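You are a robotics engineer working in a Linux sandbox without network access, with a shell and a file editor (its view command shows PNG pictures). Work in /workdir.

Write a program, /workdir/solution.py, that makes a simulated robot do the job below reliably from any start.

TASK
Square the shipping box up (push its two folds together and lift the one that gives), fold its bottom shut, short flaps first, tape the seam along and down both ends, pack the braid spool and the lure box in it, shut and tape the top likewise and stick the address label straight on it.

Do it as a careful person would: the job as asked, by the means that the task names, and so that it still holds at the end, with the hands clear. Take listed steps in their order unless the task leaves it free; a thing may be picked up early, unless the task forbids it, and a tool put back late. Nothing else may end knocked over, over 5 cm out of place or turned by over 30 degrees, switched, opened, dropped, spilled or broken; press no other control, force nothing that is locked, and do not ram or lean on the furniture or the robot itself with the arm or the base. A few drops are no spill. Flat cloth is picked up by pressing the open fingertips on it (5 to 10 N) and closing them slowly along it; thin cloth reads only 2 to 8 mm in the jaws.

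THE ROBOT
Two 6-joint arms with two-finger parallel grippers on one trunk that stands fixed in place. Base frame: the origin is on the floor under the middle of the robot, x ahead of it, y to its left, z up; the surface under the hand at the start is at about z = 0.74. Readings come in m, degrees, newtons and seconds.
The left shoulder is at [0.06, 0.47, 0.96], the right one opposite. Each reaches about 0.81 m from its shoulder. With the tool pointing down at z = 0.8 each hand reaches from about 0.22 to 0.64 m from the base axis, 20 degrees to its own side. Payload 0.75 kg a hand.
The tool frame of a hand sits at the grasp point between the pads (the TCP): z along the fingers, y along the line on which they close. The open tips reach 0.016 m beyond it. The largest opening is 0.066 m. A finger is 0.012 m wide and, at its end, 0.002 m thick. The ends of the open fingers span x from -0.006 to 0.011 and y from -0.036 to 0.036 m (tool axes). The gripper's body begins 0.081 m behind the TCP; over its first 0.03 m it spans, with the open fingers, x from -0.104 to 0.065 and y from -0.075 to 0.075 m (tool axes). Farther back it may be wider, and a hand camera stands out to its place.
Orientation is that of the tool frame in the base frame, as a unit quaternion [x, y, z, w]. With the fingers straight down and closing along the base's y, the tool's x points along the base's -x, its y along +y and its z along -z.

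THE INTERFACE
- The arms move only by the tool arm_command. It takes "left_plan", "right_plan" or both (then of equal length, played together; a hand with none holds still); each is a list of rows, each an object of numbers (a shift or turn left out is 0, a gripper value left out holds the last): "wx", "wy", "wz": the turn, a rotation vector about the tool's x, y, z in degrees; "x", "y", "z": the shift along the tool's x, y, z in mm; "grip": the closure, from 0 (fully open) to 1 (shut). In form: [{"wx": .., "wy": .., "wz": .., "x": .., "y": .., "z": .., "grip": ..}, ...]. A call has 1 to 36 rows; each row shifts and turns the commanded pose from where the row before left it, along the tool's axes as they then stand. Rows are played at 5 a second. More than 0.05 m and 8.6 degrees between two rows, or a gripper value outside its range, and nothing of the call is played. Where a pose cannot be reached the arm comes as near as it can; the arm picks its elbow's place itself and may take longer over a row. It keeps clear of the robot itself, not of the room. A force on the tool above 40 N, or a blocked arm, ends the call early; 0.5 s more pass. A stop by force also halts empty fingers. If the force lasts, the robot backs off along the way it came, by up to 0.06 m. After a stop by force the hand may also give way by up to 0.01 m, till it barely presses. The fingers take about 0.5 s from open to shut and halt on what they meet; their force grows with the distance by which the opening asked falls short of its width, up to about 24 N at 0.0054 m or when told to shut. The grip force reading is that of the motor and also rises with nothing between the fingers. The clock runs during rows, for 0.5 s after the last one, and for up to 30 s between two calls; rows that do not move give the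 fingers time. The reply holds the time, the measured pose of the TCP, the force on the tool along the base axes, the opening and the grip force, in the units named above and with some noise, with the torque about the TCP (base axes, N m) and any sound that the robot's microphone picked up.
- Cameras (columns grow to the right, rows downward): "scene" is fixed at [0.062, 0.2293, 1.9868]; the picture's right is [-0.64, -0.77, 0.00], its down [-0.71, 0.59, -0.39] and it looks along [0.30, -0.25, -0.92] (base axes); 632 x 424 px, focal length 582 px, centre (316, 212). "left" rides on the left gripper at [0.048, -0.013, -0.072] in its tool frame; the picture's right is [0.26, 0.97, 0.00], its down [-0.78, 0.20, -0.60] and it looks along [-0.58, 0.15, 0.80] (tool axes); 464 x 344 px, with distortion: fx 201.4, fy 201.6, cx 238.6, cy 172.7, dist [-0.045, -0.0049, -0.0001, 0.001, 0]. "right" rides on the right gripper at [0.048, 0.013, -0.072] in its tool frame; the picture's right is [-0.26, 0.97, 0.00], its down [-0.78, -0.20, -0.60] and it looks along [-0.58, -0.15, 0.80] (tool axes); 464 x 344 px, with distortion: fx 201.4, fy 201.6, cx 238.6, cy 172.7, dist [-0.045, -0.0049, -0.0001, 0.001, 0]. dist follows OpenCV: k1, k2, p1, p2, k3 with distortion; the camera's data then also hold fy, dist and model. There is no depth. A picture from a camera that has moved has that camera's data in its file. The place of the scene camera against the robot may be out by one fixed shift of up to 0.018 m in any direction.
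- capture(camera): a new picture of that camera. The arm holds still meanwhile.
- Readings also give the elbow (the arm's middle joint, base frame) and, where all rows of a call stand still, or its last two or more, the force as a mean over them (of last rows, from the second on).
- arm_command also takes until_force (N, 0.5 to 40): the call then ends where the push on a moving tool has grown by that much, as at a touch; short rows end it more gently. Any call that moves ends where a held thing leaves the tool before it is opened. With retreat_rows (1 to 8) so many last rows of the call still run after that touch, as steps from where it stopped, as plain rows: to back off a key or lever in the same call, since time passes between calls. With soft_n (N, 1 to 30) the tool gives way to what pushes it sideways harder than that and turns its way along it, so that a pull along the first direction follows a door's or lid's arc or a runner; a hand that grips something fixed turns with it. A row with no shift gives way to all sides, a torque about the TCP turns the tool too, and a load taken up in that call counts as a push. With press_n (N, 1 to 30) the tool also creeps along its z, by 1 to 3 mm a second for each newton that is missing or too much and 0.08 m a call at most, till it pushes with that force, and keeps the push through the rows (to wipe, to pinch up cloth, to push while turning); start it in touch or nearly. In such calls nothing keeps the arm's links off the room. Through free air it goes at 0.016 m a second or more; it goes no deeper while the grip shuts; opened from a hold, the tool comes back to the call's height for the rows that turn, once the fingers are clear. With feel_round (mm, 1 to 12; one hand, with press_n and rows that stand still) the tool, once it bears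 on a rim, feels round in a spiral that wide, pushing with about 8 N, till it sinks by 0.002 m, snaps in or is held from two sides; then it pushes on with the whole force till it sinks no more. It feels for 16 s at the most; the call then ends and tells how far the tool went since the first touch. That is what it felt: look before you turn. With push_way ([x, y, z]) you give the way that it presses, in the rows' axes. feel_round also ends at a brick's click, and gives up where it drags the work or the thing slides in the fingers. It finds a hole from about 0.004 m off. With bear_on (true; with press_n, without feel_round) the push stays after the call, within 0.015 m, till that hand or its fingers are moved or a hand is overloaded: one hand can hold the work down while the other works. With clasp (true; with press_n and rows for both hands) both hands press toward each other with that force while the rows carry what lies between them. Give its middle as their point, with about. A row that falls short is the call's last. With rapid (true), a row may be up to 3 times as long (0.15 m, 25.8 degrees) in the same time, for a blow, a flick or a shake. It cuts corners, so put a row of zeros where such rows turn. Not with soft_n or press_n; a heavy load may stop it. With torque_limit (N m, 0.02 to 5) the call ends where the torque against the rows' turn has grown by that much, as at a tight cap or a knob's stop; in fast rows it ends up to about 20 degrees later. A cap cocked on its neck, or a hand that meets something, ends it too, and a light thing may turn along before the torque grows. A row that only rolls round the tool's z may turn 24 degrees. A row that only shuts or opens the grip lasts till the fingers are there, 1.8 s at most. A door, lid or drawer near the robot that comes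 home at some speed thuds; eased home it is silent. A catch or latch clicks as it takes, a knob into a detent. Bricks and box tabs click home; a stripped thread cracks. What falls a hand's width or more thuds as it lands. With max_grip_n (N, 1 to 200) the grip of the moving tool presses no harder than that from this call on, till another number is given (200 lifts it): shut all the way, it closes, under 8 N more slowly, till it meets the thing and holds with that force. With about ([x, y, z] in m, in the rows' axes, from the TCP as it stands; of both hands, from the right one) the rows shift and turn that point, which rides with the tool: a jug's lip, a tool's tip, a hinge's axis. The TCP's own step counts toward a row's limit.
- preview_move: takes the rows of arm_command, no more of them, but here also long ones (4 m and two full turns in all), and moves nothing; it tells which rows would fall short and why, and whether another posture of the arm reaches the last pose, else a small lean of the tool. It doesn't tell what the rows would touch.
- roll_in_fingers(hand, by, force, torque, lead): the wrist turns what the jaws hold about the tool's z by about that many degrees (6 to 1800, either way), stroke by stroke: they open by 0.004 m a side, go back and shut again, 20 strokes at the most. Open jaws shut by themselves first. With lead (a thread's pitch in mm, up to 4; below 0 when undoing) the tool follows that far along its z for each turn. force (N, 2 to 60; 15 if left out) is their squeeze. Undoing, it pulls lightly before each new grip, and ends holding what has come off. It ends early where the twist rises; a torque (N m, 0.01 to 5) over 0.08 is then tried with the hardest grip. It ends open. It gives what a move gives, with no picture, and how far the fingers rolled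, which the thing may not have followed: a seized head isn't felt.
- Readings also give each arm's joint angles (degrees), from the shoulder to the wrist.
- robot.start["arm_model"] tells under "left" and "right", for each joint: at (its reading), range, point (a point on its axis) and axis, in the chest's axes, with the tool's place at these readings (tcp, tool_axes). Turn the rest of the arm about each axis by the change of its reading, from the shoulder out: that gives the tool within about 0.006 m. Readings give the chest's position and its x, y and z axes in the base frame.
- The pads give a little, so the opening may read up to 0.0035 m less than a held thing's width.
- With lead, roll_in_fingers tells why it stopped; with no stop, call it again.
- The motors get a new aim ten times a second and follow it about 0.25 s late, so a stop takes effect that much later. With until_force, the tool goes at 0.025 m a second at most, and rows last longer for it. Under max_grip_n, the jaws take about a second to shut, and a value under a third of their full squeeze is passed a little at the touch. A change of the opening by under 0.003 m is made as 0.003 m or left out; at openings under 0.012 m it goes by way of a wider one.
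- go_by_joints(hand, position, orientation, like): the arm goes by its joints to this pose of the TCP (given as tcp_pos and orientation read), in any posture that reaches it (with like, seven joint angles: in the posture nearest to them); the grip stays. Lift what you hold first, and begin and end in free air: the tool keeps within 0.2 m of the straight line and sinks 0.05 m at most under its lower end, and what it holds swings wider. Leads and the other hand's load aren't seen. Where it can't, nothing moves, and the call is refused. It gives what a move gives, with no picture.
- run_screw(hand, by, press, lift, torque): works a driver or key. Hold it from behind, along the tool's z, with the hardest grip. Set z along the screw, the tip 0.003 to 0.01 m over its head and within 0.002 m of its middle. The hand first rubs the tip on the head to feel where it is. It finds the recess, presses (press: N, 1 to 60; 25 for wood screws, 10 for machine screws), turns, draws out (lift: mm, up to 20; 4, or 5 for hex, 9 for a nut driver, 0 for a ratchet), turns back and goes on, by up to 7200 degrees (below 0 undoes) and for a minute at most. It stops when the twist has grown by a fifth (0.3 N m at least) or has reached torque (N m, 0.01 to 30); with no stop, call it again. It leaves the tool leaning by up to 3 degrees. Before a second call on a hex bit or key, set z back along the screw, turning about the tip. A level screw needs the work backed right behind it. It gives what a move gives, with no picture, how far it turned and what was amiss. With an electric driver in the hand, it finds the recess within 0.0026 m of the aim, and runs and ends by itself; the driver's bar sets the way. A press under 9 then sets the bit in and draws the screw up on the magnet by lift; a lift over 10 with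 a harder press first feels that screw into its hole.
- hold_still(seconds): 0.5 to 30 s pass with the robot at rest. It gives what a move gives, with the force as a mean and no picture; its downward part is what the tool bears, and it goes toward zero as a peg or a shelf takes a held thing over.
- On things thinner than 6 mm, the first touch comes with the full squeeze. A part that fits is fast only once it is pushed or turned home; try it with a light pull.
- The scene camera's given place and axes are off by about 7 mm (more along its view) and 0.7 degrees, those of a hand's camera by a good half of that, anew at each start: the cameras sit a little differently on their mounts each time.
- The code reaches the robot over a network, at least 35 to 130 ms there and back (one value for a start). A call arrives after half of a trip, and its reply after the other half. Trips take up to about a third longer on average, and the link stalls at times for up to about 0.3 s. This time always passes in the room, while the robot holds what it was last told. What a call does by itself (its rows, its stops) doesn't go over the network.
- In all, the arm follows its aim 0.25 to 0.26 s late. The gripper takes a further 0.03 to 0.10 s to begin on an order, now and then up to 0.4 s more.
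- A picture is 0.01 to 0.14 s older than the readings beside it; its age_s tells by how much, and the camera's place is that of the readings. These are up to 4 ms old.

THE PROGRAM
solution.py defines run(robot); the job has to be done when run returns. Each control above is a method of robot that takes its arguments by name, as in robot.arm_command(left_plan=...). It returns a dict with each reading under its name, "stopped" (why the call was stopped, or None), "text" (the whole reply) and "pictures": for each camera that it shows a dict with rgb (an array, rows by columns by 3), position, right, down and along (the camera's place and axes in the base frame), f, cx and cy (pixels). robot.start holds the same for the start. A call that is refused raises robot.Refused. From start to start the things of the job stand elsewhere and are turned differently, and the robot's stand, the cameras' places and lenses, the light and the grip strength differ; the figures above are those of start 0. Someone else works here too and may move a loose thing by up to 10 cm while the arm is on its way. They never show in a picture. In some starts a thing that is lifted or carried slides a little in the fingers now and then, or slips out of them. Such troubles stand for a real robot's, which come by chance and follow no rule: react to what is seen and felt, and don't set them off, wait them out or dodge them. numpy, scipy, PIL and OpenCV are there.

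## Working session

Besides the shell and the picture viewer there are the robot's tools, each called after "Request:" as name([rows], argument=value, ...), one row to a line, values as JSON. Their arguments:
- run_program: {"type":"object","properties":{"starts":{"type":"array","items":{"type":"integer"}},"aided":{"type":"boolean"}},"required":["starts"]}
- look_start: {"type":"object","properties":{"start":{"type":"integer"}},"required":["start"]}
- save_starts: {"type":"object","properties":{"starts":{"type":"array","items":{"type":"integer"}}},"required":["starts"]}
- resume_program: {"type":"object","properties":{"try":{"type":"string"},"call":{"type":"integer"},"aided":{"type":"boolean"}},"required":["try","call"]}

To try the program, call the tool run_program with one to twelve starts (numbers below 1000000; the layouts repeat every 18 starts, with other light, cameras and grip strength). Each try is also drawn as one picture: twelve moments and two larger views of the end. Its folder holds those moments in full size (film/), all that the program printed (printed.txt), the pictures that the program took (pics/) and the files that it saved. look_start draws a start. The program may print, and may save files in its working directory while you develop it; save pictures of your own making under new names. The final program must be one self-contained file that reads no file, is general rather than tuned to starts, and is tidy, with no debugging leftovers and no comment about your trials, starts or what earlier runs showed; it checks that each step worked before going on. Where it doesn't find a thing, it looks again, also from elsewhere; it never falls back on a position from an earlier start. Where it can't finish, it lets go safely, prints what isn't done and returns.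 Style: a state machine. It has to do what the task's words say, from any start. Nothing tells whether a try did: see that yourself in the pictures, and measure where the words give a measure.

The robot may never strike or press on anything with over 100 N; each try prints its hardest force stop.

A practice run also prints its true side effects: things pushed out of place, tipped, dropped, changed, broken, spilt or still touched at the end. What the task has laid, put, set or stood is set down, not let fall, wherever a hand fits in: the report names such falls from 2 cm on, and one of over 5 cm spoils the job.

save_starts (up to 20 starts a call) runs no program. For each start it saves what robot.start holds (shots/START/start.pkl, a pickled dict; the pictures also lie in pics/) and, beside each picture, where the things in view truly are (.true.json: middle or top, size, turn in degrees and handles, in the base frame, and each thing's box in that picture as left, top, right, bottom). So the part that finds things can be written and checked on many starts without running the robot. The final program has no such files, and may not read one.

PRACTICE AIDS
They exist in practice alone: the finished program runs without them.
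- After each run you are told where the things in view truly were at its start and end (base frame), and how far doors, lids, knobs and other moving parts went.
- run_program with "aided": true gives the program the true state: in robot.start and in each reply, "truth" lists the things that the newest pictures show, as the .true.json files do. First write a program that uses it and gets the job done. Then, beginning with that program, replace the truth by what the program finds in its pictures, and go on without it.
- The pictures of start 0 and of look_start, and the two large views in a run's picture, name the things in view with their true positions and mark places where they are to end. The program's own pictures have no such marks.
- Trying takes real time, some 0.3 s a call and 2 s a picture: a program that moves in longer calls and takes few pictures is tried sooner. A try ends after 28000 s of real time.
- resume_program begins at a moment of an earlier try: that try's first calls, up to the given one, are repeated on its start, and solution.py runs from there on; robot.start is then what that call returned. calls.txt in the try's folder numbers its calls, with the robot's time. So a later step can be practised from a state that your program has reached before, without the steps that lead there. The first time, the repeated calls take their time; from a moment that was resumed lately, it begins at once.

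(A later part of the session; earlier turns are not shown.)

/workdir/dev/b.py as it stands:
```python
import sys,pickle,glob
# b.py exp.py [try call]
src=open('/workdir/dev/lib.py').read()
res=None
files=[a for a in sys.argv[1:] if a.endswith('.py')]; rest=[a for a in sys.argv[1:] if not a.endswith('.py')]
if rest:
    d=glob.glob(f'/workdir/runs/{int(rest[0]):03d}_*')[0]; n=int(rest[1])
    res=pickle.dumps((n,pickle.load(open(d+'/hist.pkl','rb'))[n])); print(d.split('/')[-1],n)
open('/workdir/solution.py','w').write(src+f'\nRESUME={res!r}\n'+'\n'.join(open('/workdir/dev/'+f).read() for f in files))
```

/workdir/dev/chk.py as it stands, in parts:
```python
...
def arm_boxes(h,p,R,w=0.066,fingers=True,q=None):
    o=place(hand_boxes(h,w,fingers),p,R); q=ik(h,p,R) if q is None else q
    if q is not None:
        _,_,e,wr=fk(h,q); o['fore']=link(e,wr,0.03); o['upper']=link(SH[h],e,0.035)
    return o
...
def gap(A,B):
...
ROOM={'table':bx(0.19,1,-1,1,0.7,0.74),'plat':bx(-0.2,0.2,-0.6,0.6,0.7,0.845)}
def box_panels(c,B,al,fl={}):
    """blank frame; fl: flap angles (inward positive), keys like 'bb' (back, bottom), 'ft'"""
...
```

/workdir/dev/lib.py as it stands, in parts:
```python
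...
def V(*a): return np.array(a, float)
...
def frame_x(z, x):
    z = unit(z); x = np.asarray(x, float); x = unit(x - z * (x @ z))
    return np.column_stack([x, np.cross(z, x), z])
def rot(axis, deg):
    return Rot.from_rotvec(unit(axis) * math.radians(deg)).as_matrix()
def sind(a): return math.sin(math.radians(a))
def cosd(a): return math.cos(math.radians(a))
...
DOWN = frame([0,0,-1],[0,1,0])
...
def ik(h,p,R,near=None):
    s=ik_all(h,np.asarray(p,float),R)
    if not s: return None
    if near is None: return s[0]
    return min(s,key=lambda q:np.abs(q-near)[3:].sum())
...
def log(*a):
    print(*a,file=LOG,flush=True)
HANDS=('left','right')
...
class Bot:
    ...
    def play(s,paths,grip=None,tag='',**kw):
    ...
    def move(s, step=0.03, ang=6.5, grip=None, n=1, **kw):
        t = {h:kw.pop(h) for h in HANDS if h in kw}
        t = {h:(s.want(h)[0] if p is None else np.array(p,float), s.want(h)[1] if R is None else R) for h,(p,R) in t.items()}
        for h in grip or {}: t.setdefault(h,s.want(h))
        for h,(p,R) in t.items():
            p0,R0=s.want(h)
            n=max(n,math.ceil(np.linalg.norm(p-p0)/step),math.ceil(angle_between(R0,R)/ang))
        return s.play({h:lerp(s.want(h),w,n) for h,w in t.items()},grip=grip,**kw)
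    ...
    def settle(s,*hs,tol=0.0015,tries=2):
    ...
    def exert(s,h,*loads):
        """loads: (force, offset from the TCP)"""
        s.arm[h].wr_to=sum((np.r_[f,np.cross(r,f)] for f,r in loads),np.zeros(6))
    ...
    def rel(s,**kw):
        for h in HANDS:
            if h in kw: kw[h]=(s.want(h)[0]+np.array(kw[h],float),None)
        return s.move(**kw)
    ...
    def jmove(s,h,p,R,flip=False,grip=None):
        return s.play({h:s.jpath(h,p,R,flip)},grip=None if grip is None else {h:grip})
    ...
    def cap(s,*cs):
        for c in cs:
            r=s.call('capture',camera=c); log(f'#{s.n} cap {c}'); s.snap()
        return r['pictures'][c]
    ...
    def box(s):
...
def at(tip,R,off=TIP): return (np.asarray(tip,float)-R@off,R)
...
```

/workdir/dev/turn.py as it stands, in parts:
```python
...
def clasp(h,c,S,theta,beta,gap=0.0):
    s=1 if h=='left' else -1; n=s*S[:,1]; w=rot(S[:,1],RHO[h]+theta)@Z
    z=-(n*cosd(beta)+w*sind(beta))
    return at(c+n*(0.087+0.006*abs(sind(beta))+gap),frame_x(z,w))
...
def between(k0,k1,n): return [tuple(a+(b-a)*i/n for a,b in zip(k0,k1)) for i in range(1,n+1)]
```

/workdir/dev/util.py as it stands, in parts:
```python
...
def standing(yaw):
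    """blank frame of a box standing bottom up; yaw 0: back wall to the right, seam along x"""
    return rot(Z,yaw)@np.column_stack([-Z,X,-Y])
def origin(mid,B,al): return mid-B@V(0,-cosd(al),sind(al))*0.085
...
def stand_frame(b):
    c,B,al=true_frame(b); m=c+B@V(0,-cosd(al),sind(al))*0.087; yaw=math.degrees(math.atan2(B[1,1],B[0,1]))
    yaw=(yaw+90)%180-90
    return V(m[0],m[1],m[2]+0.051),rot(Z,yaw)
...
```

```bash
cd /workdir/dev; cat util.py; cat gun2.py; cat turn.py; cat chk.py; cat f4.py
```

```text
CAMP={'left':V(0.048,-0.013,-0.072),'right':V(0.048,0.013,-0.072)}
CAMA={'left':V(-0.58,0.15,0.80),'right':V(-0.58,-0.15,0.80)}
def look_pose(h,target,R,dist,up=14):
    a=unit(rot(V(-CAMA[h][1],CAMA[h][0],0),up)@CAMA[h])
    return np.asarray(target)-R@(a*dist+CAMP[h]),R
def gun(b):
    t=b.thing('red tape gun'); log('    gun',t and (t['centre'],t['yaw'],t.get('tilt'),t.get('handles')))
def blank(b):
    w=b.thing('shipping box back wall'); a=math.atan2(-w['axis'][1],-w['axis'][0]); B=rot(Z,math.degrees(a))
    c=V(*w['centre'])+B@V(0,0.17,0); c[2]=0.74
    return c,B
def walls(b):
    o={}
    for t in b.truth:
        if t['name'].startswith('shipping box') and t['name'].endswith('wall') and 'now' in t: o[t['name'].split()[2]]=(t['now'],t['centre'],t['axis'])
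    log('    t',b.last['t'],o)
def standing(yaw):
    """blank frame of a box standing bottom up; yaw 0: back wall to the right, seam along x"""
    return rot(Z,yaw)@np.column_stack([-Z,X,-Y])
def origin(mid,B,al): return mid-B@V(0,-cosd(al),sind(al))*0.085
def back_pinch(c,B,al,phi,u=0.11,r=0.073):
    f=B@V(-cosd(phi),0,sind(phi))
    return c+B@V(-0.051,0.12-0.17*cosd(al)-u,0.17*sind(al)+0.004)+r*f,frame_x(-f,-B[:,1])
def front_pinch(c,B,al,phi,v=0.04,r=0.062):
    f=B@V(-cosd(phi),0,-sind(phi))
    return c+B@V(-0.051,-0.12+v,0)+r*f,frame_x(-f,-B[:,1])
def true_frame(b):
    """(c,B,alpha) of the blank from whatever walls the truth lists"""
    W={t['name'].split()[2]:t for t in b.truth if t['name'].startswith('shipping box') and t['name'].endswith('wall') and 'axis' in t}
    F={t['name'].split()[2]+t['name'].split()[3][0]:t for t in b.truth if t['name'].startswith('shipping box') and t['name'].endswith('flap')}
    if not W: return None
    k,w=next(iter(W.items())); x=-unit(w['axis']); al=w['now'] if k!='back' else 180-w['now']
    for name,t in F.items():
        ax=unit(t['axis']); ax=unit(ax-x*(ax@x)); side=name[:-1]; s=1 if name[-1]=='b' else -1
        tdir=ax*s  # direction round the tube
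        y={'front':tdir,'back':-tdir,'left':rot(x,-(180-al))@tdir,'right':rot(x,al)@tdir}[side]
        B=np.column_stack([x,y,np.cross(x,y)]); d=V(0,-cosd(al),sind(al))*0.17
        m={'front':V(0,0,0),'back':d+V(0,0,0.004),'left':V(0,.12,0)+d/2,'right':V(0,-.12,0)+d/2}[side]
        c=V(*t['pivot'])-B@(m+V(-s*(0.051 if side in('front','back') else 0.047),0,0))
        return c,B,al
def frame_err(b,c,B):
    t=true_frame(b)
    if t is None: log('     no truth'); return
    log('     box err',((t[0]-c)*1000).round(),np.degrees(Rot.from_matrix(t[1]@B.T).as_rotvec()).round(),'al',t[2]); b.box()
def stand_frame(b):
    c,B,al=true_frame(b); m=c+B@V(0,-cosd(al),sind(al))*0.087; yaw=math.degrees(math.atan2(B[1,1],B[0,1]))
    yaw=(yaw+90)%180-90
    return V(m[0],m[1],m[2]+0.051),rot(Z,yaw)
def short_tip(m,S,end,phi,r,side=-0.015):
    return m+S@V(end*(0.12-r*sind(phi)+0.008*cosd(phi)*(phi<90)),side,-0.004+r*cosd(phi)+0.002)
def long_pinch(m,S,side,a,phi,r=0.065):
    f=S@V(0,-side*sind(phi),cosd(phi))
    return m+S@V(a,side*0.086,0)+r*f,frame_x(-f,-S[:,0])
def short_pose(m,S,end,phi,ln=15):
    """closed fingers folding the short flap at the given end"""
    out=S[:,0]*end; R=lean(out,ln+10*max(0,1-phi/90),frame(-Z,out if out[1]>0 else -out))
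    r=0.058-max(phi,0)*0.00009
    return at(m+out*(0.12-r*sind(phi)+0.004*max(0,cosd(phi)))+Z*(-0.002+r*cosd(phi)),R)
def long_pose(m,S,side,phi,h,ln):
    out=S[:,1]*side; along=S[:,0]*(1 if (S[1,0]>0)==(h=='left') else -1)
    R=lean(along,ln,frame_x(-Z,along)); R=lean(out,12,R); r=0.055
    return at(m+out*(0.086-r*sind(phi)+0.004*max(0,cosd(phi)))+Z*(0.002+r*cosd(phi)),R)
def stand_panels(m,S,fl):
    B=S@standing(0); return box_panels(origin(m-Z*0.051,B,90),B,90,fl)
def short2(m,S,end,d,z,ln):
    out=S[:,0]*end; R=lean(-S[:,1],5,lean(out,ln,rot(Z,-end*35)@frame(-Z,-S[:,0])))
    return at(m+out*(0.12-d)+Z*z,R)
def short_path(m,S,end):
    o=[]
    for phi in range(-25,126,6):
        r=0.058-max(phi,0)*0.00002
        o.append(short2(m,S,end,r*sind(phi)-0.004*max(0,cosd(phi)),-0.002+r*cosd(phi),19+6*max(0,1-phi/90)))
    return o+chain(o[-1],[short2(m,S,end,0.034,-0.052,10),short2(m,S,end,0.014,-0.06,6)],0.005)
def long2(m,S,side,phi,a=None,dz=0):
    out=S[:,1]*side; r=0.062; a=a if a is not None else (-0.05 if side>0 else -0.055)
    R=lean(out,26,lean(-S[:,0],28,frame_x(-Z,-S[:,0]+0.6*out))) if side>0 else lean(out,38-0.3*min(0,phi)+0.1*max(phi,0),frame_x(-Z,out))
    return at(m+S[:,0]*a+out*(0.086-r*sind(phi)+0.004*max(0,cosd(phi)))+Z*(0.003+r*cosd(phi)+dz),R)
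def straddle(m,S,a,z,l=0,off=28,ln=45):
    d=rot(Z,-off)@-S[:,0]
    return at(m+S@V(a,l,z),lean(d,ln,frame_x(-Z,d)))
GRIP=V(-0.236,0.033,0.003)
def gun_frame(S,lam): return rot(S[:,1],lam)@np.column_stack([-Z,-S[:,0],S[:,1]])
def gun_pose(m,S,a,z,lam,psi=65,l=0,grip=None):
    G=gun_frame(S,lam); R=frame(G@V(cosd(psi),0,sind(psi)),G[:,1])
    return m+S@V(a,l,z)+G@(GRIP if grip is None else grip)-R@TIP,R
def gun_boxes(m,S,a,z,lam):
    G=gun_frame(S,lam); o={'handle':bx(-.153,-.033,-.029,-.005,-.016,.016),'roll':bx(-.005,.085,-.04,.05,-.03,.03),'roll2':bx(-.017,.097,-.02,.03,-.03,.03),'roll3':bx(.015,.065,-.052,.062,-.03,.03),'nose':bx(.09,.148,-.058,-.03,-.03,.03)}
    return place(o,m+S@V(a,0,z)-G@V(.14,-.05,0),G)
def gun_true(b,m=None,S=None):
    t=b.thing('red tape gun')
    if not t: log('    no gun'); return
    c=V(*t['centre']); h=V(*t['handles'][0]); p,R=b.pose('right'); gy=R[:,1]; d=c-h; gx=unit(d-gy*(d@gy)); gz=np.cross(gx,gy)
    de=math.degrees(math.atan2(d@gy,d@gx))-9.7; G=rot(gz,de)@np.column_stack([gx,gy,gz])
    Q=c+G@V(.14,-.05,0); b.mem['grip']=G.T@(p+R@TIP-Q); b.mem['psi']=math.degrees(math.atan2(gx@R[:,0],gx@R[:,2]))
    o=f"    gun: grip {(b.mem['grip']*1000).round()} psi {b.mem['psi']:.0f} de {de:.0f}"
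    if m is not None: g=S.T@G[:,0]; o+=f' roller {(S.T@(Q-m)*1000).round()} lam {math.degrees(math.atan2(-g[0],-g[2])):.0f} off {math.degrees(math.asin(g[1])):.0f}'
    log(o); return Q,G
def side_hold(m,S,a,z,l=0.058,ln=42):
    return at(m+S@V(a,l,z),lean(S[:,1],ln,frame_x(-Z,S[:,1])))
ROLLER=V(0.14,-0.05,0.003)
def gframe(S,lam): return rot(S[:,1],-lam)@np.column_stack([-Z,S[:,0],-S[:,1]])
def gtool(G,psi): return frame(G@V(cosd(psi),0,-sind(psi)),-G[:,1])
GRIP2=V(-0.048,-0.017,-0.011)-ROLLER
def gpose(m,S,a,z,lam,psi=55,l=0,grip=GRIP2):
    G=gframe(S,lam); return at(m+S@V(a,l,z)+G@grip,gtool(G,psi))
def gboxes(Q,G):
    o={'handle':bx(-.153,-.033,-.029,-.005,-.016,.016),'roll':bx(-.005,.085,-.04,.05,-.03,.03),'roll2':bx(-.017,.097,-.02,.03,-.03,.03),'roll3':bx(.015,.065,-.052,.062,-.03,.03),'nose':bx(.09,.148,-.058,-.03,-.03,.03)}
    return place(o,Q-G@ROLLER,G)
def gtrue(b,m=None,S=None):
    t=b.thing('red tape gun')
    if not t: log('    no gun'); return
    c=V(*t['centre']); h=V(*t['handles'][0]); p,R=b.pose('right'); gy=-R[:,1]; d=c-h; gx=unit(d-gy*(d@gy)); gz=np.cross(gx,gy)
    de=math.degrees(math.atan2(d@gy,d@gx))-10.4; G=rot(gz,de)@np.column_stack([gx,gy,gz])
    Q=c+G@ROLLER; b.mem['grip']=G.T@(p+R@TIP-Q); b.mem['psi']=math.degrees(math.atan2(gx@R[:,0],gx@R[:,2]))
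    o=f"    gun: grip {(b.mem['grip']*1000).round()} psi {b.mem['psi']:.0f} de {de:.0f}"
    if m is not None: g=S.T@G[:,0]; o+=f' roller {(S.T@(Q-m)*1000).round()} lam {math.degrees(math.atan2(g[0],-g[2])):.0f} off {math.degrees(math.asin(g[1])):.0f}'
    log(o,'felt',b.felt('right')[:3].round(1)); return Q,G
def side_hold(m,S,a,z,l=0.058,ln=42,off=18):
    d=rot(Z,off)@S[:,1]; return at(m+S@V(a,l,z),lean(d,ln,frame_x(-Z,d)))
def gun_down(c,yaw,h='right'):
    G=rot(Z,yaw); tip=c+G@V(-0.048,-0.017,-0.006); w=math.degrees(math.atan2(*(tip-SH[h])[1::-1])); rel=yaw-w
    if abs(rel)<9: yaw=w+math.copysign(9,rel+3)
    return tip,rot(Z,yaw)
RHO={'left':-28,'right':28}
def clasp(h,c,S,theta,beta,gap=0.0):
    s=1 if h=='left' else -1; n=s*S[:,1]; w=rot(S[:,1],RHO[h]+theta)@Z
    z=-(n*cosd(beta)+w*sind(beta))
    return at(c+n*(0.087+0.006*abs(sind(beta))+gap),frame_x(z,w))
def turn_keys(m,yaw,m2,way=1):
    c0=m-Z*0.062; c1=V(0.38,-0.04,0.99); c2=V(m2[0],m2[1],0.74+0.066)
    K=[(c0,yaw,0,40),(c0+Z*0.04,yaw,0,35),(c1,0,0,0),(c1,0,way*180,0),(V(m2[0],m2[1],0.90),0,way*180,-45),(c2,0,way*180,-52)]
    return K
def between(k0,k1,n): return [tuple(a+(b-a)*i/n for a,b in zip(k0,k1)) for i in range(1,n+1)]
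from lib import *
def bx(x0,x1,y0,y1,z0,z1): return (V(x0+x1,y0+y1,z0+z1)/2,np.eye(3),V(x1-x0,y1-y0,z1-z0)/2)
def hand_boxes(h,w=0.066,fingers=True):
    cy=-0.013 if h=='left' else 0.013
    o={'rail':bx(-.03,.03,-.075,.075,-.11,-.08),'cam':bx(.035,.07,cy-.02,cy+.02,-.105,-.07),'hous':bx(-.11,-.03,-.03,.03,-.15,-.105),'wrist':bx(-.04,.04,-.04,.04,-.23,-.11)}
    if fingers:
        for s in (1,-1):
            for i,(z0,z1) in enumerate(((-.004,.016),(-.028,-.004),(-.055,-.028),(-.08,-.055))):
                d=0.016-(z0+z1)/2; t=0.002+d*0.27; k=min(d,.066)/.066
                ys=sorted((s*w/2,s*(w/2+t)))
                o[f'f{i}{"+" if s>0 else "-"}']=bx(-.006-.019*k,.006+.026*k,ys[0],ys[1],z0,z1)
    return o
def place(bs,p,R): return {k:(p+R@c,R@A,e) for k,(c,A,e) in bs.items()}
def link(a,b,r):
    d=b-a; n=np.linalg.norm(d); return ((a+b)/2,frame(d,X if abs(d[0])<0.9*n else Y),V(r,r,n/2))
def arm_boxes(h,p,R,w=0.066,fingers=True,q=None):
    o=place(hand_boxes(h,w,fingers),p,R); q=ik(h,p,R) if q is None else q
    if q is not None:
        _,_,e,wr=fk(h,q); o['fore']=link(e,wr,0.03); o['upper']=link(SH[h],e,0.035)
    return o
G=np.array([(a,b,c) for a in np.linspace(-1,1,7) for b in np.linspace(-1,1,7) for c in np.linspace(-1,1,7) if max(abs(a),abs(b),abs(c))==1])
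def sdf(P,b):
    d=np.abs((P-b[0])@b[1])-b[2]
    return np.linalg.norm(np.maximum(d,0),axis=1)+np.minimum(d.max(1),0)
def gap(A,B):
    best=(9,'','')
    for ka,a in A.items():
        Pa=a[0]+(G*a[2])@a[1].T
        for kb,b in B.items():
            if np.linalg.norm(a[0]-b[0])-np.linalg.norm(a[2])-np.linalg.norm(b[2])>best[0]: continue
            d=min(sdf(Pa,b).min(),sdf(b[0]+(G*b[2])@b[1].T,a).min())
            if d<best[0]: best=(d,ka,kb)
    return f'{best[0]*1000:.0f}:{best[1]}/{best[2]}'
ROOM={'table':bx(0.19,1,-1,1,0.7,0.74),'plat':bx(-0.2,0.2,-0.6,0.6,0.7,0.845)}
def box_panels(c,B,al,fl={}):
    """blank frame; fl: flap angles (inward positive), keys like 'bb' (back, bottom), 'ft'"""
    A=V(0,-.12,0); D=V(0,.12,0); d=V(0,-cosd(al),sind(al))*0.17; pts={'f':(A,D),'l':(D,D+d),'b':(D+d,A+d),'r':(A+d,A)}
    o={}
    for k,(p,q) in pts.items():
        t=unit(q-p); n=np.cross(X,t); L=np.linalg.norm(q-p); m=(p+q)/2
        o[k]=(m,np.column_stack([X,t,n]),V(.051,L/2,.002))
        for e,s in (('b',-1),('t',1)):
            a=fl.get(k+e,0); f=s*X*cosd(a)+n*sind(a)
            o[k+e]=(m+s*X*0.051+f*0.042,np.column_stack([f,t,np.cross(f,t)]),V(.042,L/2-.0035,.002))
    return place(o,c,B)
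def qs(h,p,R):
    s=ik_all(h,np.asarray(p,float),R)
    if not s: return f'OUT {np.linalg.norm(p-L3*R[:,2]-SH[h]):.3f}'
    return f'{s[0].round().astype(int)} m{margin(s[0]):.0f} d{np.linalg.norm(p-L3*R[:,2]-SH[h]):.2f}'
def exp(b):
    m,S,T,z=(b.mem[k] for k in ('m','S','T','z'))
    def go(a,z,lam,F=V(0,0,0),step=0.008,gain=0.8):
        G=gframe(S,lam); b.exert('right',(S@F,-G@T['g']),(4*Z,G@V(0.07,0.015,0)))
        b.move(right=gpose(m,S,a,z,lam,psi=T['psi'],grip=T['g'],l=T['l']),step=step,n=3); Q,_=gtrue(b,m,S); T['l']-=gain*((Q-m)@S[:,1])
    D=V(0,0,-5)
    go(-0.115,z,40,D); go(-0.145,z-0.004,50,D); go(-0.148,z-0.04,58)
    for dz in (-0.04,-0.055,-0.075): go(-0.13,z+dz,60,V(3,0,0))
    b.box()
    go(-0.17,z-0.07,55); go(-0.19,z-0.02,35); go(-0.22,z+0.05,15); b.box()
    b.relax(); b.rel(left=(0,0,0.06)); b.move(left=(V(0.36,0.15,1.0),None))
    tip,G=b.mem['tip'],b.mem['G']; R=gtool(G,90)
    b.exert('right',(4*Z,V(0,0,0)))
    b.move(right=gpose(m,S,-0.1,0.06,0,l=-0.2)); b.move(right=gpose(m,S,0.12,0.0,0,l=-0.22)); b.cap('scene')
    b.jmove('right',V(0.40,-0.48,1.05),R); gtrue(b); r=0.195
    b.move(right=at(tip+G@V(r*(1-cosd(30)),0,r*sind(30)+0.02),R)); gtrue(b); gun(b)
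    b.exert('right',(2*Z,V(0,0,0))); b.move(right=at(tip+G@V(r*(1-cosd(30)),0,r*sind(30)),R),step=0.006,grip={'right':1},max_grip_n=10); gtrue(b)
    b.play({'right':[at(tip+G@V(r*(1-cosd(a)),0,r*sind(a)),R) for a in range(27,-1,-3)]}); gtrue(b); gun(b)
    b.exert('right'); b.move(grip={'right':0},n=4,max_grip_n=200); b.rel(right=(0,0,0.1)); gun(b)
    p,R=look_pose('right',m+S@V(0.12,0,-0.03),lean(S[:,0],10,frame_x(-Z,S[:,0])),0.16,up=25); b.jmove('right',V(0.40,-0.48,1.05),DOWN); b.move(right=(p,R)); b.cap('right','scene')
```

```bash
cd /workdir; for n in 025 031 032 038 042 055 058; do d=$(ls -d runs/${n}_*); echo "=== $d"; sed -n '/^def exp/,$p' $d/solution.py; done; cat dev/f1.py; cat dev/L dev/P dev/mont.py
```

```text
=== runs/025_start4
def exp(b):
    RR=b.want('right')[1]; off=V(0,0.033,0.016)
    def local():
        c,B=blank(b); p,R=b.pose('right'); loc=B.T@(p+R@off-c); return (lambda x,y,z:c+B@V(x,y,z)),B,loc
    P,B,loc=local(); log(loc); y=-0.16
    def flap(): log('      flap',b.thing('shipping box back bottom flap')['now'],b.last['t'])
    RR=B@lean(-X,45,rot(Z,90)@DOWN)
    b.rel(right=(-0.015,0,0.005)); b.move(right=at(P(-0.152,y,0.016),RR,off)); b.move(right=at(P(-0.122,y,0.016),RR,off),step=0.005); flap(); b.cap('right')
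    b.move(right=at(P(-0.108,y,0.04),RR,off),step=0.005); flap()
    r=0.062
    def pinch(a): return (P(-0.051-r*cosd(a),y,0.012+r*sind(a)),B@lean(-X,90-a,rot(Z,90)@DOWN))
    p0=b.want('right')[0]; p1=pinch(40)[0]
    b.play({'right':[(p0+(p1-p0)*k/8,RR,k/8) for k in range(1,9)]}); flap(); b.cap('right'); b.box()
    b.play({'right':[pinch(a) for a in range(45,91,5)]}); flap(); b.wait(10); flap(); b.box()
    b.move(grip={'right':0},n=4); flap()
    b.rel(right=(-0.04,0,0),step=0.01); flap(); b.cap('right')
=== runs/031_start4
def exp(b):
    b.wait(3)
    c,B,al=true_frame(b); log(c,B.round(2),al)
    p,R=b.pose('right'); loc=B.T@(p-c); u=-0.05-loc[1]; log(loc,u)
    b.play({'right':[back_pinch(c,B,2,a,u) for a in range(80,47,-4)]}); b.box()
    b.rel(left=(0,0.03,0.06)); b.move(left=(V(0.36,0.2,1.08),DOWN)); b.cap('scene')
    c,B,al=true_frame(b); far=c+B@V(0.136,0,0)
    path=[]
    for a in range(5,61,5):
        B2=B@rot(Y,a); c2=far+V(-0.001*a,0,0.0004*a)-B2@V(0.136,0,0); path.append(back_pinch(c2,B2,2,48,u))
    b.play({'right':path}); b.cap('scene'); frame_err(b,c2,B2)
    B3=rot(Z,10)@rot(X,-25)@standing(0); c3=origin(V(0.39,-0.06,0.93),B3,2)
    path=[back_pinch(c_,B_,2,48,u) for c_,B_ in chain((c2,B2),[(c3,B3)],0.015,4)]
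    b.play({'right':path}); b.cap('scene'); frame_err(b,c3,B3)
    b.mem.update(c=c3,B=B3,u=u)
    l=front_pinch(c3,B3,2,5); b.move(left=(l[0]-l[1][:,2]*0.07,l[1]),grip={'left':0.3}); b.cap('left'); b.cap('scene')
=== runs/032_start4
def exp(b):
    u=b.mem['u']; b.settle('right',tries=3); b.cap('scene')
    c,B,al=true_frame(b); frame_err(b,b.mem['c'],b.mem['B'])
    l=front_pinch(c,B,al,5); b.move(left=(l[0]-l[1][:,2]*0.07,l[1]),grip={'left':0.3}); b.settle('left'); b.cap('left')
    b.move(left=l,step=0.01); b.cap('left'); b.box()
    b.move(grip={'left':1},n=4); b.cap('scene'); frame_err(b,c,B)
    m0=c+B@V(0,-cosd(al),sind(al))*0.085; B1=standing(5); m1=V(0.40,-0.13,0.895)
    def st(a):
        k=min(1,a/90); m,Bk=lerp((m0,B),(m1,B1),100)[max(0,int(k*100)-1)]
        ck=origin(m,Bk,a)
        return ck,Bk,back_pinch(ck,Bk,a,40-15*k,u),front_pinch(ck,Bk,a,5+10*k)
    for a0,a1 in((4,20),(20,48),(48,92),(92,120),(120,148)):
        S=[st(a) for a in range(a0+2,a1+1,2)]
        b.play({'right':[s[2] for s in S],'left':[s[3] for s in S]}); b.cap('scene'); frame_err(b,*S[-1][:2])
    b.wait(8); b.box()
    S=[st(a) for a in range(146,89,-4)]
    b.play({'right':[s[2] for s in S],'left':[s[3] for s in S]}); b.cap('scene'); frame_err(b,*S[-1][:2])
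    b.rel(left=(0,0,-0.02),right=(0,0,-0.02),step=0.005); b.box()
    b.move(grip={'left':0.4,'right':0.4},n=4); b.box()
    b.move(**{h:(b.want(h)[0]-b.want(h)[1][:,2]*0.08,None) for h in HANDS}); b.cap('scene'); b.box(); b.wait(10); b.box()
=== runs/038_start4
def exp(b):
    for h in HANDS: b.arm[h].bias[:]=0
    b.sync('right',V(0.38,-0.25,1.08),lean(-Y,25)); b.move(left=(V(0.33,0.15,1.05),DOWN),grip={'left':1,'right':0}); b.cap('scene')
    m,S=stand_frame(b); log(m,S[:,0])
    r=long_pinch(m,S,-1,0.0,-28); b.move(right=(r[0]-r[1][:,2]*0.06,r[1])); b.move(right=r,step=0.015); b.move(grip={'right':1},n=4); b.box()
    m1=V(0.38,-0.13,0.927); S1=rot(Z,-50)
    b.play({'right':[long_pinch(m_,S_,-1,0,-22) for m_,S_ in chain((m,S),[(m+Z*0.015,S),(m1+Z*0.015,S1),(m1,S1)],0.01,5)]}); b.box()
    b.move(grip={'right':0},n=4); r=b.want('right'); b.move(right=(r[0]-r[1][:,2]*0.07,None))
    b.move(right=(V(0.42,-0.33,1.08),DOWN),grip={'right':1}); b.cap('scene'); b.box()
    m,S=stand_frame(b); log(m,S[:,0]); b.mem.update(m=m,S=S)
    P={'left':short_path(m,S,-1),'right':short_path(m,S,1)}
    b.move(**{h:(p[0][0]+Z*0.06,p[0][1]) for h,p in P.items()})
    b.play({h:p[:20] for h,p in P.items()}); b.box()
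    b.play({h:p[20:] for h,p in P.items()}); b.box()
    b.wait(8); b.box(); b.cap('scene')
    b.play({h:p[::-2][:12]+[(p[10][0]+Z*0.05,p[10][1])] for h,p in P.items()}); b.box(); b.cap('scene')
    m,S=stand_frame(b); log(m,S[:,0]); b.mem.update(m=m,S=S)
    L=lambda a:long2(m,S,1,a); R=lambda a:long2(m,S,-1,a); up=lambda w,z:(w[0]+Z*z,w[1])
    b.move(left=up(L(-25),0.06),right=up(R(-55),0.09)); b.move(left=L(-25),right=R(-55)); b.box()
    for k0,k1 in ((0,8),(8,16),(16,22),(22,25)):
        b.play({'left':[L(max(-25+k*2,-55+k*6.2)) for k in range(k0+1,k1+1)],'right':[R(-55+k*6.2) for k in range(k0+1,k1+1)]}); b.box()
    b.cap('scene'); b.wait(6); b.box()
    b.rel(left=(0,0.03,0.08),right=(-0.03,-0.03,0.08)); b.cap('scene'); b.box()
=== runs/042_start4
def exp(b):
    m,S=stand_frame(b); log(m,S[:,0])
    up=lambda w,z,o=0:(w[0]+Z*z+S[:,1]*o,w[1]); back=lambda w,d:(w[0]-w[1][:,2]*d,w[1])
    r=long_pinch(m,S,-1,0.0,-35); b.move(left=(V(0.36,0.05,1.06),lean(Y,20)),right=back(r,0.07),grip={'right':0}); b.move(right=r,step=0.015); b.move(grip={'right':1},n=4); b.box()
    m1=V(0.39,-0.115,0.927); S1=rot(Z,-35)
    b.play({'right':[long_pinch(m_,S_,-1,0,-33) for m_,S_ in chain((m,S),[(m+Z*0.012,S),(m1+Z*0.012,S1),(m1,S1)],0.01,5)]}); b.cap('scene'); b.box()
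    m,S=stand_frame(b); log(m,S[:,0]); b.mem.update(m=m,S=S)
    L=lambda a,dz=0:long2(m,S,1,a,dz=dz); R=lambda a,dz=0:long2(m,S,-1,a,dz=dz); P=lambda a,dz=-0.004:up(long_pinch(m1,S1,-1,0,a),dz)
    b.move(left=up(L(-10),0.05,0.015),right=P(-33)); b.move(left=up(L(-10),0,0.015)); b.move(left=L(0)); b.box()
    for k0,k1 in ((0,6),(6,12),(12,18)):
        b.track({'left':[L(k*5.1) for k in range(k0+1,k1+1)],'right':[P(-33+min(k*2,13)) for k in range(k0+1,k1+1)]},every=2,extra=k1==18); b.box()
    b.relax(); b.move(left=L(90,-0.016),n=8); b.box()
    b.play({'right':[P(a) for a in range(-16,17,4)]}); b.box(); b.wait(2)
    b.play({'right':[P(a) for a in range(12,-1,-4)]}); b.move(grip={'right':0.2},n=4); b.box()
    b.move(right=back(P(0),0.05)); b.move(right=up(R(-10),0.07,-0.02),grip={'right':1}); b.move(right=up(R(-10),0.0,-0.02)); b.cap('scene'); b.box()
    for k0,k1 in ((0,6),(6,12),(12,18)):
        b.track({'right':[R(-10+k*5.7) for k in range(k0+1,k1+1)]},every=3,extra=0); b.box()
    b.relax(); b.move(right=R(90,-0.014),n=5); b.box()
    b.cap('scene'); b.wait(6); b.box()
    b.rel(left=(0,0.03,0.08),right=(-0.03,-0.03,0.08),step=0.012); b.cap('scene'); b.box()
=== runs/055_start4
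def exp(b):
    m,S=stand_frame(b); b.mem.update(m=m,S=S); A=0.01
    up=lambda w,z,o=0:(w[0]+Z*z+S[:,1]*o,w[1]); R=lambda a,dz=0:long2(m,S,-1,a,dz=dz)
    b.move(right=up(R(-10),0.07,-0.02),grip={'right':1}); b.move(right=up(R(-10),0.0,-0.02))
    b.track({'right':[R(-10+k*5.7) for k in range(1,19)]},every=3,extra=0); b.relax(); b.move(right=R(90,-0.004),n=5); b.box()
    b.rel(left=S@V(0,0.025,0.07),step=0.012); b.move(left=straddle(m,S,A,0.07,0.02),grip={'left':0}); b.settle('left'); b.box()
    b.track({'left':[straddle(m,S,A,0.05-k*0.005,0.018-k*0.0018) for k in range(0,11)]},every=3,extra=0); b.box()
    b.move(left=straddle(m,S,A,-0.01),n=3); b.box()
    b.rel(right=S@V(0,-0.05,0.05)); b.move(right=(V(0.33,-0.33,1.03),DOWN),grip={'right':0}); b.box()
    b.move(right=(V(0.40,-0.47,0.95),DOWN)); b.cap('scene','right')
    t=b.thing('red tape gun'); tip,G=gun_down(V(*t['centre']),t['yaw']); R=gtool(G,90); b.mem.update(tip=tip,G=G)
    b.jmove('right',*at(tip+Z*0.07,R)); b.settle('right'); b.cap('right')
    b.move(right=at(tip,R),step=0.015); b.settle('right')
    b.move(grip={'right':1},n=6,max_grip_n=10); gtrue(b)
    r=0.195
    b.play({'right':[at(tip+G@V(r*(1-cosd(a)),0,r*sind(a)),R) for a in range(3,31,3)]}); gtrue(b)
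    b.move(grip={'right':1},n=3,max_grip_n=200); gtrue(b)
    b.move(right=(V(0.40,-0.48,1.05),None)); gtrue(b)
    b.jmove('right',*gpose(m,S,0.18,0.02,0,l=-0.03)); gtrue(b,m,S); b.cap('left','scene')
=== runs/058_start4
def exp(b):
    m,S=stand_frame(b); b.mem.update(m=m,S=S); gtrue(b,m,S); T=dict(g=b.mem['grip'],psi=b.mem['psi'],l=0)
    def go(a,z,lam,F=V(0,0,0),step=0.008,gain=0.8):
        G=gframe(S,lam); b.exert('right',(S@F,-G@T['g']),(4*Z,G@V(0.07,0.015,0)))
        b.move(right=gpose(m,S,a,z,lam,psi=T['psi'],grip=T['g'],l=T['l']),step=step,n=3); Q,_=gtrue(b,m,S); T['l']-=gain*((Q-m)@S[:,1])
    err=lambda:S.T@(b.pose('right')[0]-b.want('right')[0])
    go(0.17,-0.02,-20,step=0.03,gain=0); T=dict(g=b.mem['grip'],psi=b.mem['psi'],l=0)
    go(0.15,-0.05,-20); W=V(-3.8,0,0)
    go(0.119,-0.05,-20,W); go(0.119,-0.03,-10,W); go(0.119,-0.01,-3,W); z=-0.01
    while z<0.035 and err()[0]>-0.012:
        z+=0.005; go(0.119,z,0,W,gain=0)
    D=V(0,0,-6); z-=0.002; go(0.08,z,0,D); b.box()
    b.relax(); b.via('left',(b.want('left')[0]+S@V(-0.01,0,0.05),None),side_hold(m,S,-0.03,0.03)); b.move(left=side_hold(m,S,-0.03,-0.008),step=0.01); b.box()
    for a,lam in((0.04,10),(0,18),(-0.04,24),(-0.09,30)):
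        z+=np.clip(err()[2],-0.004,0.004); go(a,z,lam,D)
    b.box(); b.cap('scene'); b.mem.update(z=z,T=T)
    for a,lam in((-0.115,40),(-0.13,52),(-0.14,62)): go(a,z,lam,D)
    for a,dz,lam in((-0.125,-0.02,66),(-0.125,-0.035,68),(-0.125,-0.05,68),(-0.125,-0.065,68)): go(a,z+dz,lam,V(4.5,0,0))
    b.box()
def exp(b):
    c,B=blank(b); b.mem['c']=c; b.mem['B']=B
    P=lambda x,y,z:c+B@V(x,y,z)
    b.sync('left',V(0.33,0.13,1.0),DOWN); b.sync('right',V(0.33,-0.2,1.0),DOWN)
    RL=lean(V(-0.4,1,0),35,rot(Z,-68)@DOWN)
    RR=B@lean(-X,42,rot(Z,90)@DOWN); off=V(0,0.033,0.016); y=-0.17
    b.move(left=at(P(-0.02,0.0,0.04),RL),right=at(P(-0.146,y,0.04),RR,off),grip={'left':0,'right':0})
    b.move(left=at(P(-0.02,0.0,0.02),RL),right=at(P(-0.144,y,0.006),RR,off),step=0.01); b.settle('left','right')
    b.move(left=at(P(-0.02,0.0,-0.003),RL),step=0.003)
    c,B=blank(b)
    b.cap('right')
    b.move(right=at(P(-0.125,y,0.006),RR,off),step=0.003); b.box(); b.cap('right')
    for a0,a1 in((0,12),(12,24),(24,44)):
        b.play({'right':[at(P(-0.051-(0.074-a*0.0004)*cosd(a),y,0.006+(0.074-a*0.0004)*sind(a)),RR,off) for a in np.arange(a0+4,a1+1,4)]}); b.box()
    b.cap('right')
    a=46; r=0.056
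    b.play({'right':[at(P(-0.051-r*cosd(a),y,0.012+r*sind(a)),RR,V(0,0.033*(1-k/8),0.016))+(k/8,) for k in range(1,9)]}); b.box(); b.cap('right')
#!/bin/bash
# L [try] : show the log of a try without joints
d=$(ls -d /workdir/runs/${1:-}* | tail -1); echo $d; sed 's/ |q.*//' $d/log.txt | grep -v ' cap '; tail -5 $d/printed.txt | cut -c1-300
#!/bin/bash
# P cols scale [glob] : montage of the last try's pictures
d=$(ls -d /workdir/runs/${T:-}* | tail -1); python3 /workdir/dev/mont.py /tmp/a.png $1 $2 $(ls $d/pics/*${3:-}.png | grep -v /000_ | sed "s/\$/${4:-}/")
import sys
from PIL import Image, ImageDraw
# usage: mont.py out cols scale files...   (file may end in @rot180 or @l,t,r,b)
out,cols,sc=sys.argv[1],int(sys.argv[2]),float(sys.argv[3])
ims=[]
for f in sys.argv[4:]:
    p=f.split('@'); im=Image.open(p[0]).convert('RGB')
    for o in p[1:]:
        im=im.rotate(180) if o=='r' else im.crop(tuple(map(int,o.split(','))))
    im=im.resize((int(im.width*sc),int(im.height*sc)),Image.LANCZOS)
    ImageDraw.Draw(im).text((2,2),p[0].split('/')[-1],fill=(255,255,0))
    ims.append(im)
w=max(i.width for i in ims);h=max(i.height for i in ims)
W=Image.new('RGB',(w*cols,h*((len(ims)+cols-1)//cols)))
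for k,i in enumerate(ims): W.paste(i,((k%cols)*w,(k//cols)*h))
W.save(out)
```

View /workdir/start0/pics/000_scene.png

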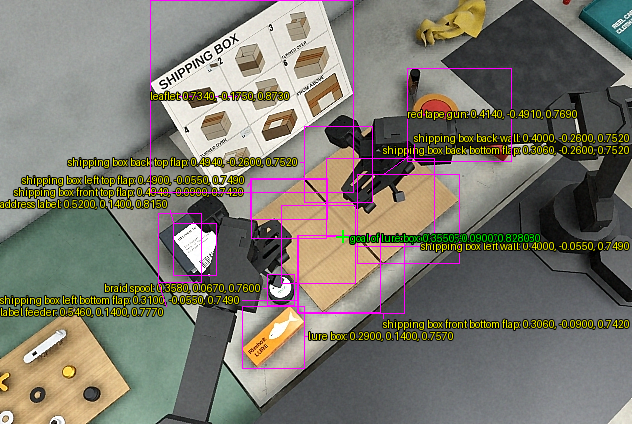

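```bash
cd /workdir/dev; cat > t.py <<'E'
from chk import *
exec(open('util.py').read()); exec(open('turn.py').read())
def show(K):
    q={h:None for h in HANDS}
    ks=[K[0]]
    for a,b in zip(K,K[1:]): ks+=between(a,b,4)
    for c,yaw,th,be in ks:
        S=rot(Z,yaw); o=f'{c.round(2)} y{yaw:.0f} t{th:.0f} b{be:.0f}'
        Sb=rot(S[:,1],th)@S; B=Sb@standing(0); P=box_panels(origin(c+Sb[:,2]*0.011,B,90),B,90,dict(fb=90,bb=90,lb=90,rb=90))
        for h in HANDS:
            p,R=clasp(h,c,S,th,be); q[h]=ik(h,p,R,q[h]); A=arm_boxes(h,p,R,fingers=False,q=q[h])
            o+=f' | {q[h].round().astype(int)} {gap(A,P)} {gap(A,ROOM)}'
        print(o,gap(P,ROOM))
m=V(0.389,-0.116,0.927);c0=m-Z*0.062;c1=V(0.38,-0.04,0.99)
show([(c0,-31,0,40),(c0+Z*0.04,-31,0,35),(c1,0,0,0),(c1,0,-180,0),(V(0.36,-0.10,0.9),0,-180,-30),(V(0.36,-0.10,0.806),0,-180,-35)])
E
python3 t.py
```

```text
[ 0.39 -0.12  0.86] y-31 t0 b40 | [-39  46  71 -66  51 -46] 39:cam/f 74:upper/plat | [ 22  11 138  95  45  74] 31:cam/b 43:hous/plat 1:ft/table
[ 0.39 -0.12  0.88] y-31 t0 b39 | [-39  46  71 -66  53 -46] 40:cam/f 74:upper/plat | [ 22   9 138  96  45  74] 33:cam/b 47:hous/plat 11:ft/table
[ 0.39 -0.12  0.88] y-31 t0 b38 | [-39  45  70 -67  54 -47] 42:cam/f 74:upper/plat | [ 22   7 139  96  45  75] 34:cam/b 52:hous/plat 21:ft/table
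[ 0.39 -0.12  0.9 ] y-31 t0 b36 | [-38  45  69 -67  56 -47] 43:cam/f 74:upper/plat | [ 22   6 139  97  46  76] 36:cam/b 57:hous/plat 31:ft/table
[ 0.39 -0.12  0.9 ] y-31 t0 b35 | [-38  45  68 -68  58 -48] 44:cam/f 75:upper/plat | [ 22   4 139  97  46  76] 38:cam/b 62:hous/plat 41:ft/table
[ 0.39 -0.1   0.93] y-23 t0 b26 | [-36  38  82 -81  57 -38] 54:cam/f 78:upper/plat | [ 20   7 137 100  54  70] 50:cam/b 72:hous/plat 42:rt/plat
[ 0.38 -0.08  0.95] y-16 t0 b18 | [-34  32  94 -93  59 -28] 65:cam/f 81:upper/plat | [ 20  10 133 103  62  67] 63:cam/b 86:hous/plat 45:rt/plat
[ 0.38 -0.06  0.97] y-8 t0 b9 | [ -33   28  104 -105   63  -18] 76:cam/f 84:upper/plat | [ 20  15 128 105  69  65] 75:cam/b 95:upper/plat 50:rt/plat
[ 0.38 -0.04  0.99] y0 t0 b0 | [ -33   24  113 -115   68  -10] 86:cam/f 87:upper/plat | [ 22  19 122 107  77  65] 86:cam/b 91:upper/plat 62:rt/plat
[ 0.38 -0.04  0.99] y0 t-45 b0 | [ -33   24  113 -115   68   35] 86:cam/f 87:upper/plat | [ 22  19 122 107  77  20] 86:cam/b 91:upper/plat 76:rt/table
[ 0.38 -0.04  0.99] y0 t-90 b0 | [ -33   24  113 -115   68   80] 86:cam/f 87:upper/plat | [ 22  19 122 107  77 -25] 86:cam/b 91:upper/plat 119:rb/plat
[ 0.38 -0.04  0.99] y0 t-135 b0 | [ -33   24  113 -115   68  125] 86:cam/f 87:upper/plat | [ 22  19 122 107  77 -70] 86:cam/b 91:upper/plat 120:r/table
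[ 0.38 -0.04  0.99] y0 t-180 b0 | [ -33   24  113 -115   68  170] 86:cam/f 87:upper/plat | [  22   19  122  107   77 -115] 86:cam/b 91:upper/plat 101:lb/plat
[ 0.38 -0.06  0.97] y0 t-180 b-8 | [ -36   23  114 -117   59  171] 91:cam/f 87:upper/plat | [  19   19  121   98   75 -112] 91:cam/b 92:upper/plat 80:lb/plat
[ 0.37 -0.07  0.94] y0 t-180 b-15 | [ -41   22  115 -120   49  172] 87:rail/f 88:upper/plat | [  17   20  120   89   74 -109] 87:rail/b 92:upper/plat 61:l/plat
[ 0.36 -0.08  0.92] y0 t-180 b-22 | [ -45   23  114 -123   39  172] 72:hous/ft 87:upper/plat | [  16   20  119   80   72 -106] 72:hous/bt 92:upper/plat 46:l/plat
[ 0.36 -0.1   0.9 ] y0 t-180 b-30 | [ -50   24  112 -126   28  172] 53:hous/ft 87:upper/plat | [  15   21  117   72   71 -104] 53:hous/bt 92:upper/plat 38:l/plat
[ 0.36 -0.1   0.88] y0 t-180 b-31 | [ -50   27  112 -131   28  178] 49:hous/ft 81:rail/plat | [  15   24  117   72   70 -106] 49:hous/bt 89:upper/plat 38:l/plat
[ 0.36 -0.1   0.85] y0 t-180 b-32 | [ -50   30  112 -135   29 -177] 46:hous/ft 70:rail/plat | [  15   28  117   72   68 -109] 46:hous/bt 87:upper/plat 38:l/plat
[ 0.36 -0.1   0.83] y0 t-180 b-34 | [ -51   33  112 -139   30 -173] 43:hous/ft 59:rail/plat | [  16   31  116   72   67 -111] 43:hous/bt 77:cam/table 25:fb/table
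[ 0.36 -0.1   0.81] y0 t-180 b-35 | [ -51   36  111 -143   30 -169] 40:hous/ft 43:cam/table | [  16   35  115   72   65 -113] 40:hous/bt 56:cam/table 2:fb/table
```

```bash
cd /workdir/dev; cat > turn.py <<'E'
RHO={'left':20,'right':-15}
def clasp(h,c,S,theta,beta,gap=0.0):
    s=1 if h=='left' else -1; n=s*S[:,1]; w=rot(S[:,1],RHO[h]+theta)@Z
    z=-(n*cosd(beta)+w*sind(beta))
    return at(c+n*(0.087+0.006*abs(sind(beta))+gap),frame_x(z,w))
def between(k0,k1,n): return [tuple(a+(b-a)*i/n for a,b in zip(k0,k1)) for i in range(1,n+1)]
E
python3 t.py | cut -c1-200 | awk 'NR%2==1'
cat > f4.py <<'E'
def exp(b):
    b.jmove('right',V(0.40,-0.48,1.05),DOWN); b.cap('scene')
    m,S=stand_frame(b); yaw=math.degrees(math.atan2(S[1,0],S[0,0])); log(m,yaw)
    c0=m-Z*0.062; c1=V(0.38,-0.04,0.99)
    def both(k,gap=0): return {h:clasp(h,k[0],rot(Z,k[1]),k[2],k[3],gap) for h in HANDS}
    K=[(c0,yaw,0,40),(c0+Z*0.04,yaw,0,35),(c1,0,0,0),(c1,0,-90,0),(c1,0,-180,0),(V(0.36,-0.10,0.9),0,-180,-30),(V(0.36,-0.10,0.815),0,-180,-35),(V(0.36,-0.10,0.795),0,-180,-35)]
    for h,(p,R) in both(K[0],0.04).items(): b.jmove(h,p+Z*0.08,R,grip=0)
    b.move(**both(K[0],0.03)); b.settle(*HANDS); b.move(**both(K[0],0.0),step=0.006); b.box()
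    def press(k,F=6):
        n=rot(Z,k[1])[:,1]; b.exert('left',(-F*n,V(0,0,0))); b.exert('right',(F*n,V(0,0,0)))
    press(K[0]); b.move(**both(K[0]),n=8); b.cap('scene'); b.box()
    for k0,k1 in zip(K,K[1:]):
        press(k1); P=[both(k) for k in between(k0,k1,12)]
        b.play({h:[p[h] for p in P] for h in HANDS}); b.cap('scene'); b.box()
    b.exert('left'); b.exert('right'); b.move(**both(K[-1]),n=8); b.move(**both(K[-1],0.03),step=0.008); b.rel(left=(0,0.03,0.1),right=(0,-0.03,0.1)); b.cap('scene'); b.box()
E
python3 b.py util.py turn.py f4.py 60 183
```

```text
060_start4 183Traceback (most recent call last):
  File "/workdir/dev/t.py", line 15, in <module>
    show([(c0,-31,0,40),(c0+Z*0.04,-31,0,35),(c1,0,0,0),(c1,0,-180,0),(V(0.36,-0.10,0.9),0,-180,-30),(V(0.36,-0.10,0.806),0,-180,-35)])
    ~~~~^^^^^^^^^^^^^^^^^^^^^^^^^^^^^^^^^^^^^^^^^^^^^^^^^^^^^^^^^^^^^^^^^^^^^^^^^^^^^^^^^^^^^^^^^^^^^^^^^^^^^^^^^^^^^^^^^^^^^^^^^^^^^^^
  File "/workdir/dev/t.py", line 12, in show
    o+=f' | {q[h].round().astype(int)} {gap(A,P)} {gap(A,ROOM)}'
             ^^^^^^^^^^
AttributeError: 'NoneType' object has no attribute 'round'
```

```bash
cd /workdir/dev; sed -i "s/p,R=clasp(h,c,S,th,be); q\[h\]=ik(h,p,R,q\[h\]);/p,R=clasp(h,c,S,th,be); q[h]=ik(h,p,R,q[h])\n            if q[h] is None: o+=' | '+qs(h,p,R); continue\n            pass;/" t.py; python3 t.py | cut -c1-200
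```

```text
[ 0.39 -0.12  0.86] y-31 t0 b40 | OUT 0.637 | [ 43   2 147 171  21 -13] 46:cam/b 30:hous/plat 1:ft/table
[ 0.39 -0.12  0.88] y-31 t0 b39 | OUT 0.636 | [ 42   1 147 169  21 -11] 47:cam/b 35:hous/plat 11:ft/table
[ 0.39 -0.12  0.88] y-31 t0 b38 | OUT 0.635 | [ 42  -1 147 166  21  -9] 48:cam/b 40:hous/plat 21:ft/table
[ 0.39 -0.12  0.9 ] y-31 t0 b36 | OUT 0.634 | [ 41  -3 147 163  20  -7] 49:cam/b 45:hous/plat 31:ft/table
[ 0.39 -0.12  0.9 ] y-31 t0 b35 | OUT 0.633 | [ 41  -5 148 160  20  -4] 50:cam/b 50:hous/plat 41:ft/table
[ 0.39 -0.1   0.93] y-23 t0 b26 | [ -34   53   51  -66   83 -100] 53:cam/f 71:upper/plat | [ 33  -2 146 134  35  11] 59:cam/b 72:hous/plat 42:rt/plat
[ 0.38 -0.08  0.95] y-16 t0 b18 | [-32  40  78 -80  73 -86] 64:cam/f 76:upper/plat | [ 26   4 140 121  50  16] 68:cam/b 102:upper/plat 45:rt/plat
[ 0.38 -0.06  0.97] y-8 t0 b9 | [-32  31  98 -97  68 -72] 75:cam/f 82:upper/plat | [ 23  11 132 112  64  18] 77:cam/b 97:upper/plat 50:rt/plat
[ 0.38 -0.04  0.99] y0 t0 b0 | [ -33   24  113 -115   68  -58] 86:cam/f 87:upper/plat | [ 22  19 122 107  77  22] 86:cam/b 91:upper/plat 62:rt/plat
[ 0.38 -0.04  0.99] y0 t-45 b0 | [ -33   24  113 -115   68  -13] 86:cam/f 87:upper/plat | [ 22  19 122 107  77 -23] 86:cam/b 91:upper/plat 76:rt/table
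[ 0.38 -0.04  0.99] y0 t-90 b0 | [ -33   24  113 -115   68   32] 86:cam/f 87:upper/plat | [ 22  19 122 107  77 -68] 86:cam/b 91:upper/plat 119:rb/plat
[ 0.38 -0.04  0.99] y0 t-135 b0 | [ -33   24  113 -115   68   77] 86:cam/f 87:upper/plat | [  22   19  122  107   77 -113] 86:cam/b 91:upper/plat 120:r/table
[ 0.38 -0.04  0.99] y0 t-180 b0 | [ -33   24  113 -115   68  122] 86:cam/f 87:upper/plat | [  22   19  122  107   77 -158] 86:cam/b 91:upper/plat 101:lb/plat
[ 0.38 -0.06  0.97] y0 t-180 b-8 | [ -35   25  110 -109   63  117] 91:cam/f 86:upper/plat | [  20   16  125  103   71 -158] 91:cam/b 94:upper/plat 80:lb/plat
[ 0.37 -0.07  0.94] y0 t-180 b-15 | [ -36   27  106 -101   58  111] 87:rail/ft 85:upper/plat | [  19   14  129  100   65 -157] 87:rail/b 96:upper/plat 61:l/plat
[ 0.36 -0.08  0.92] y0 t-180 b-22 | [-39  29 101 -92  54 104] 72:hous/ft 83:upper/plat | [  19   12  131   96   58 -156] 73:hous/bt 98:upper/plat 46:l/plat
[ 0.36 -0.1   0.9 ] y0 t-180 b-30 | [-41  32  96 -82  51  94] 54:hous/ft 81:upper/plat | [  19   10  134   93   51 -155] 56:hous/bt 99:upper/plat 38:l/plat
[ 0.36 -0.1   0.88] y0 t-180 b-31 | [-41  34  95 -83  50  96] 51:hous/ft 80:upper/plat | [  19   13  134   96   50 -160] 53:hous/bt 89:rail/plat 38:l/plat
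[ 0.36 -0.1   0.85] y0 t-180 b-32 | [-41  37  95 -83  50  98] 48:hous/ft 78:upper/plat | [  20   17  135   99   49 -165] 51:hous/bt 82:rail/plat 38:l/plat
[ 0.36 -0.1   0.83] y0 t-180 b-34 | [-41  40  94 -83  49 100] 45:hous/ft 77:upper/plat | [  20   21  135  103   48 -169] 48:hous/bt 71:cam/table 25:fb/table
[ 0.36 -0.1   0.81] y0 t-180 b-35 | [-41  43  93 -83  48 101] 42:hous/ft 56:cam/table | [  21   25  134  106   48 -174] 45:hous/bt 50:cam/table 2:fb/table
```

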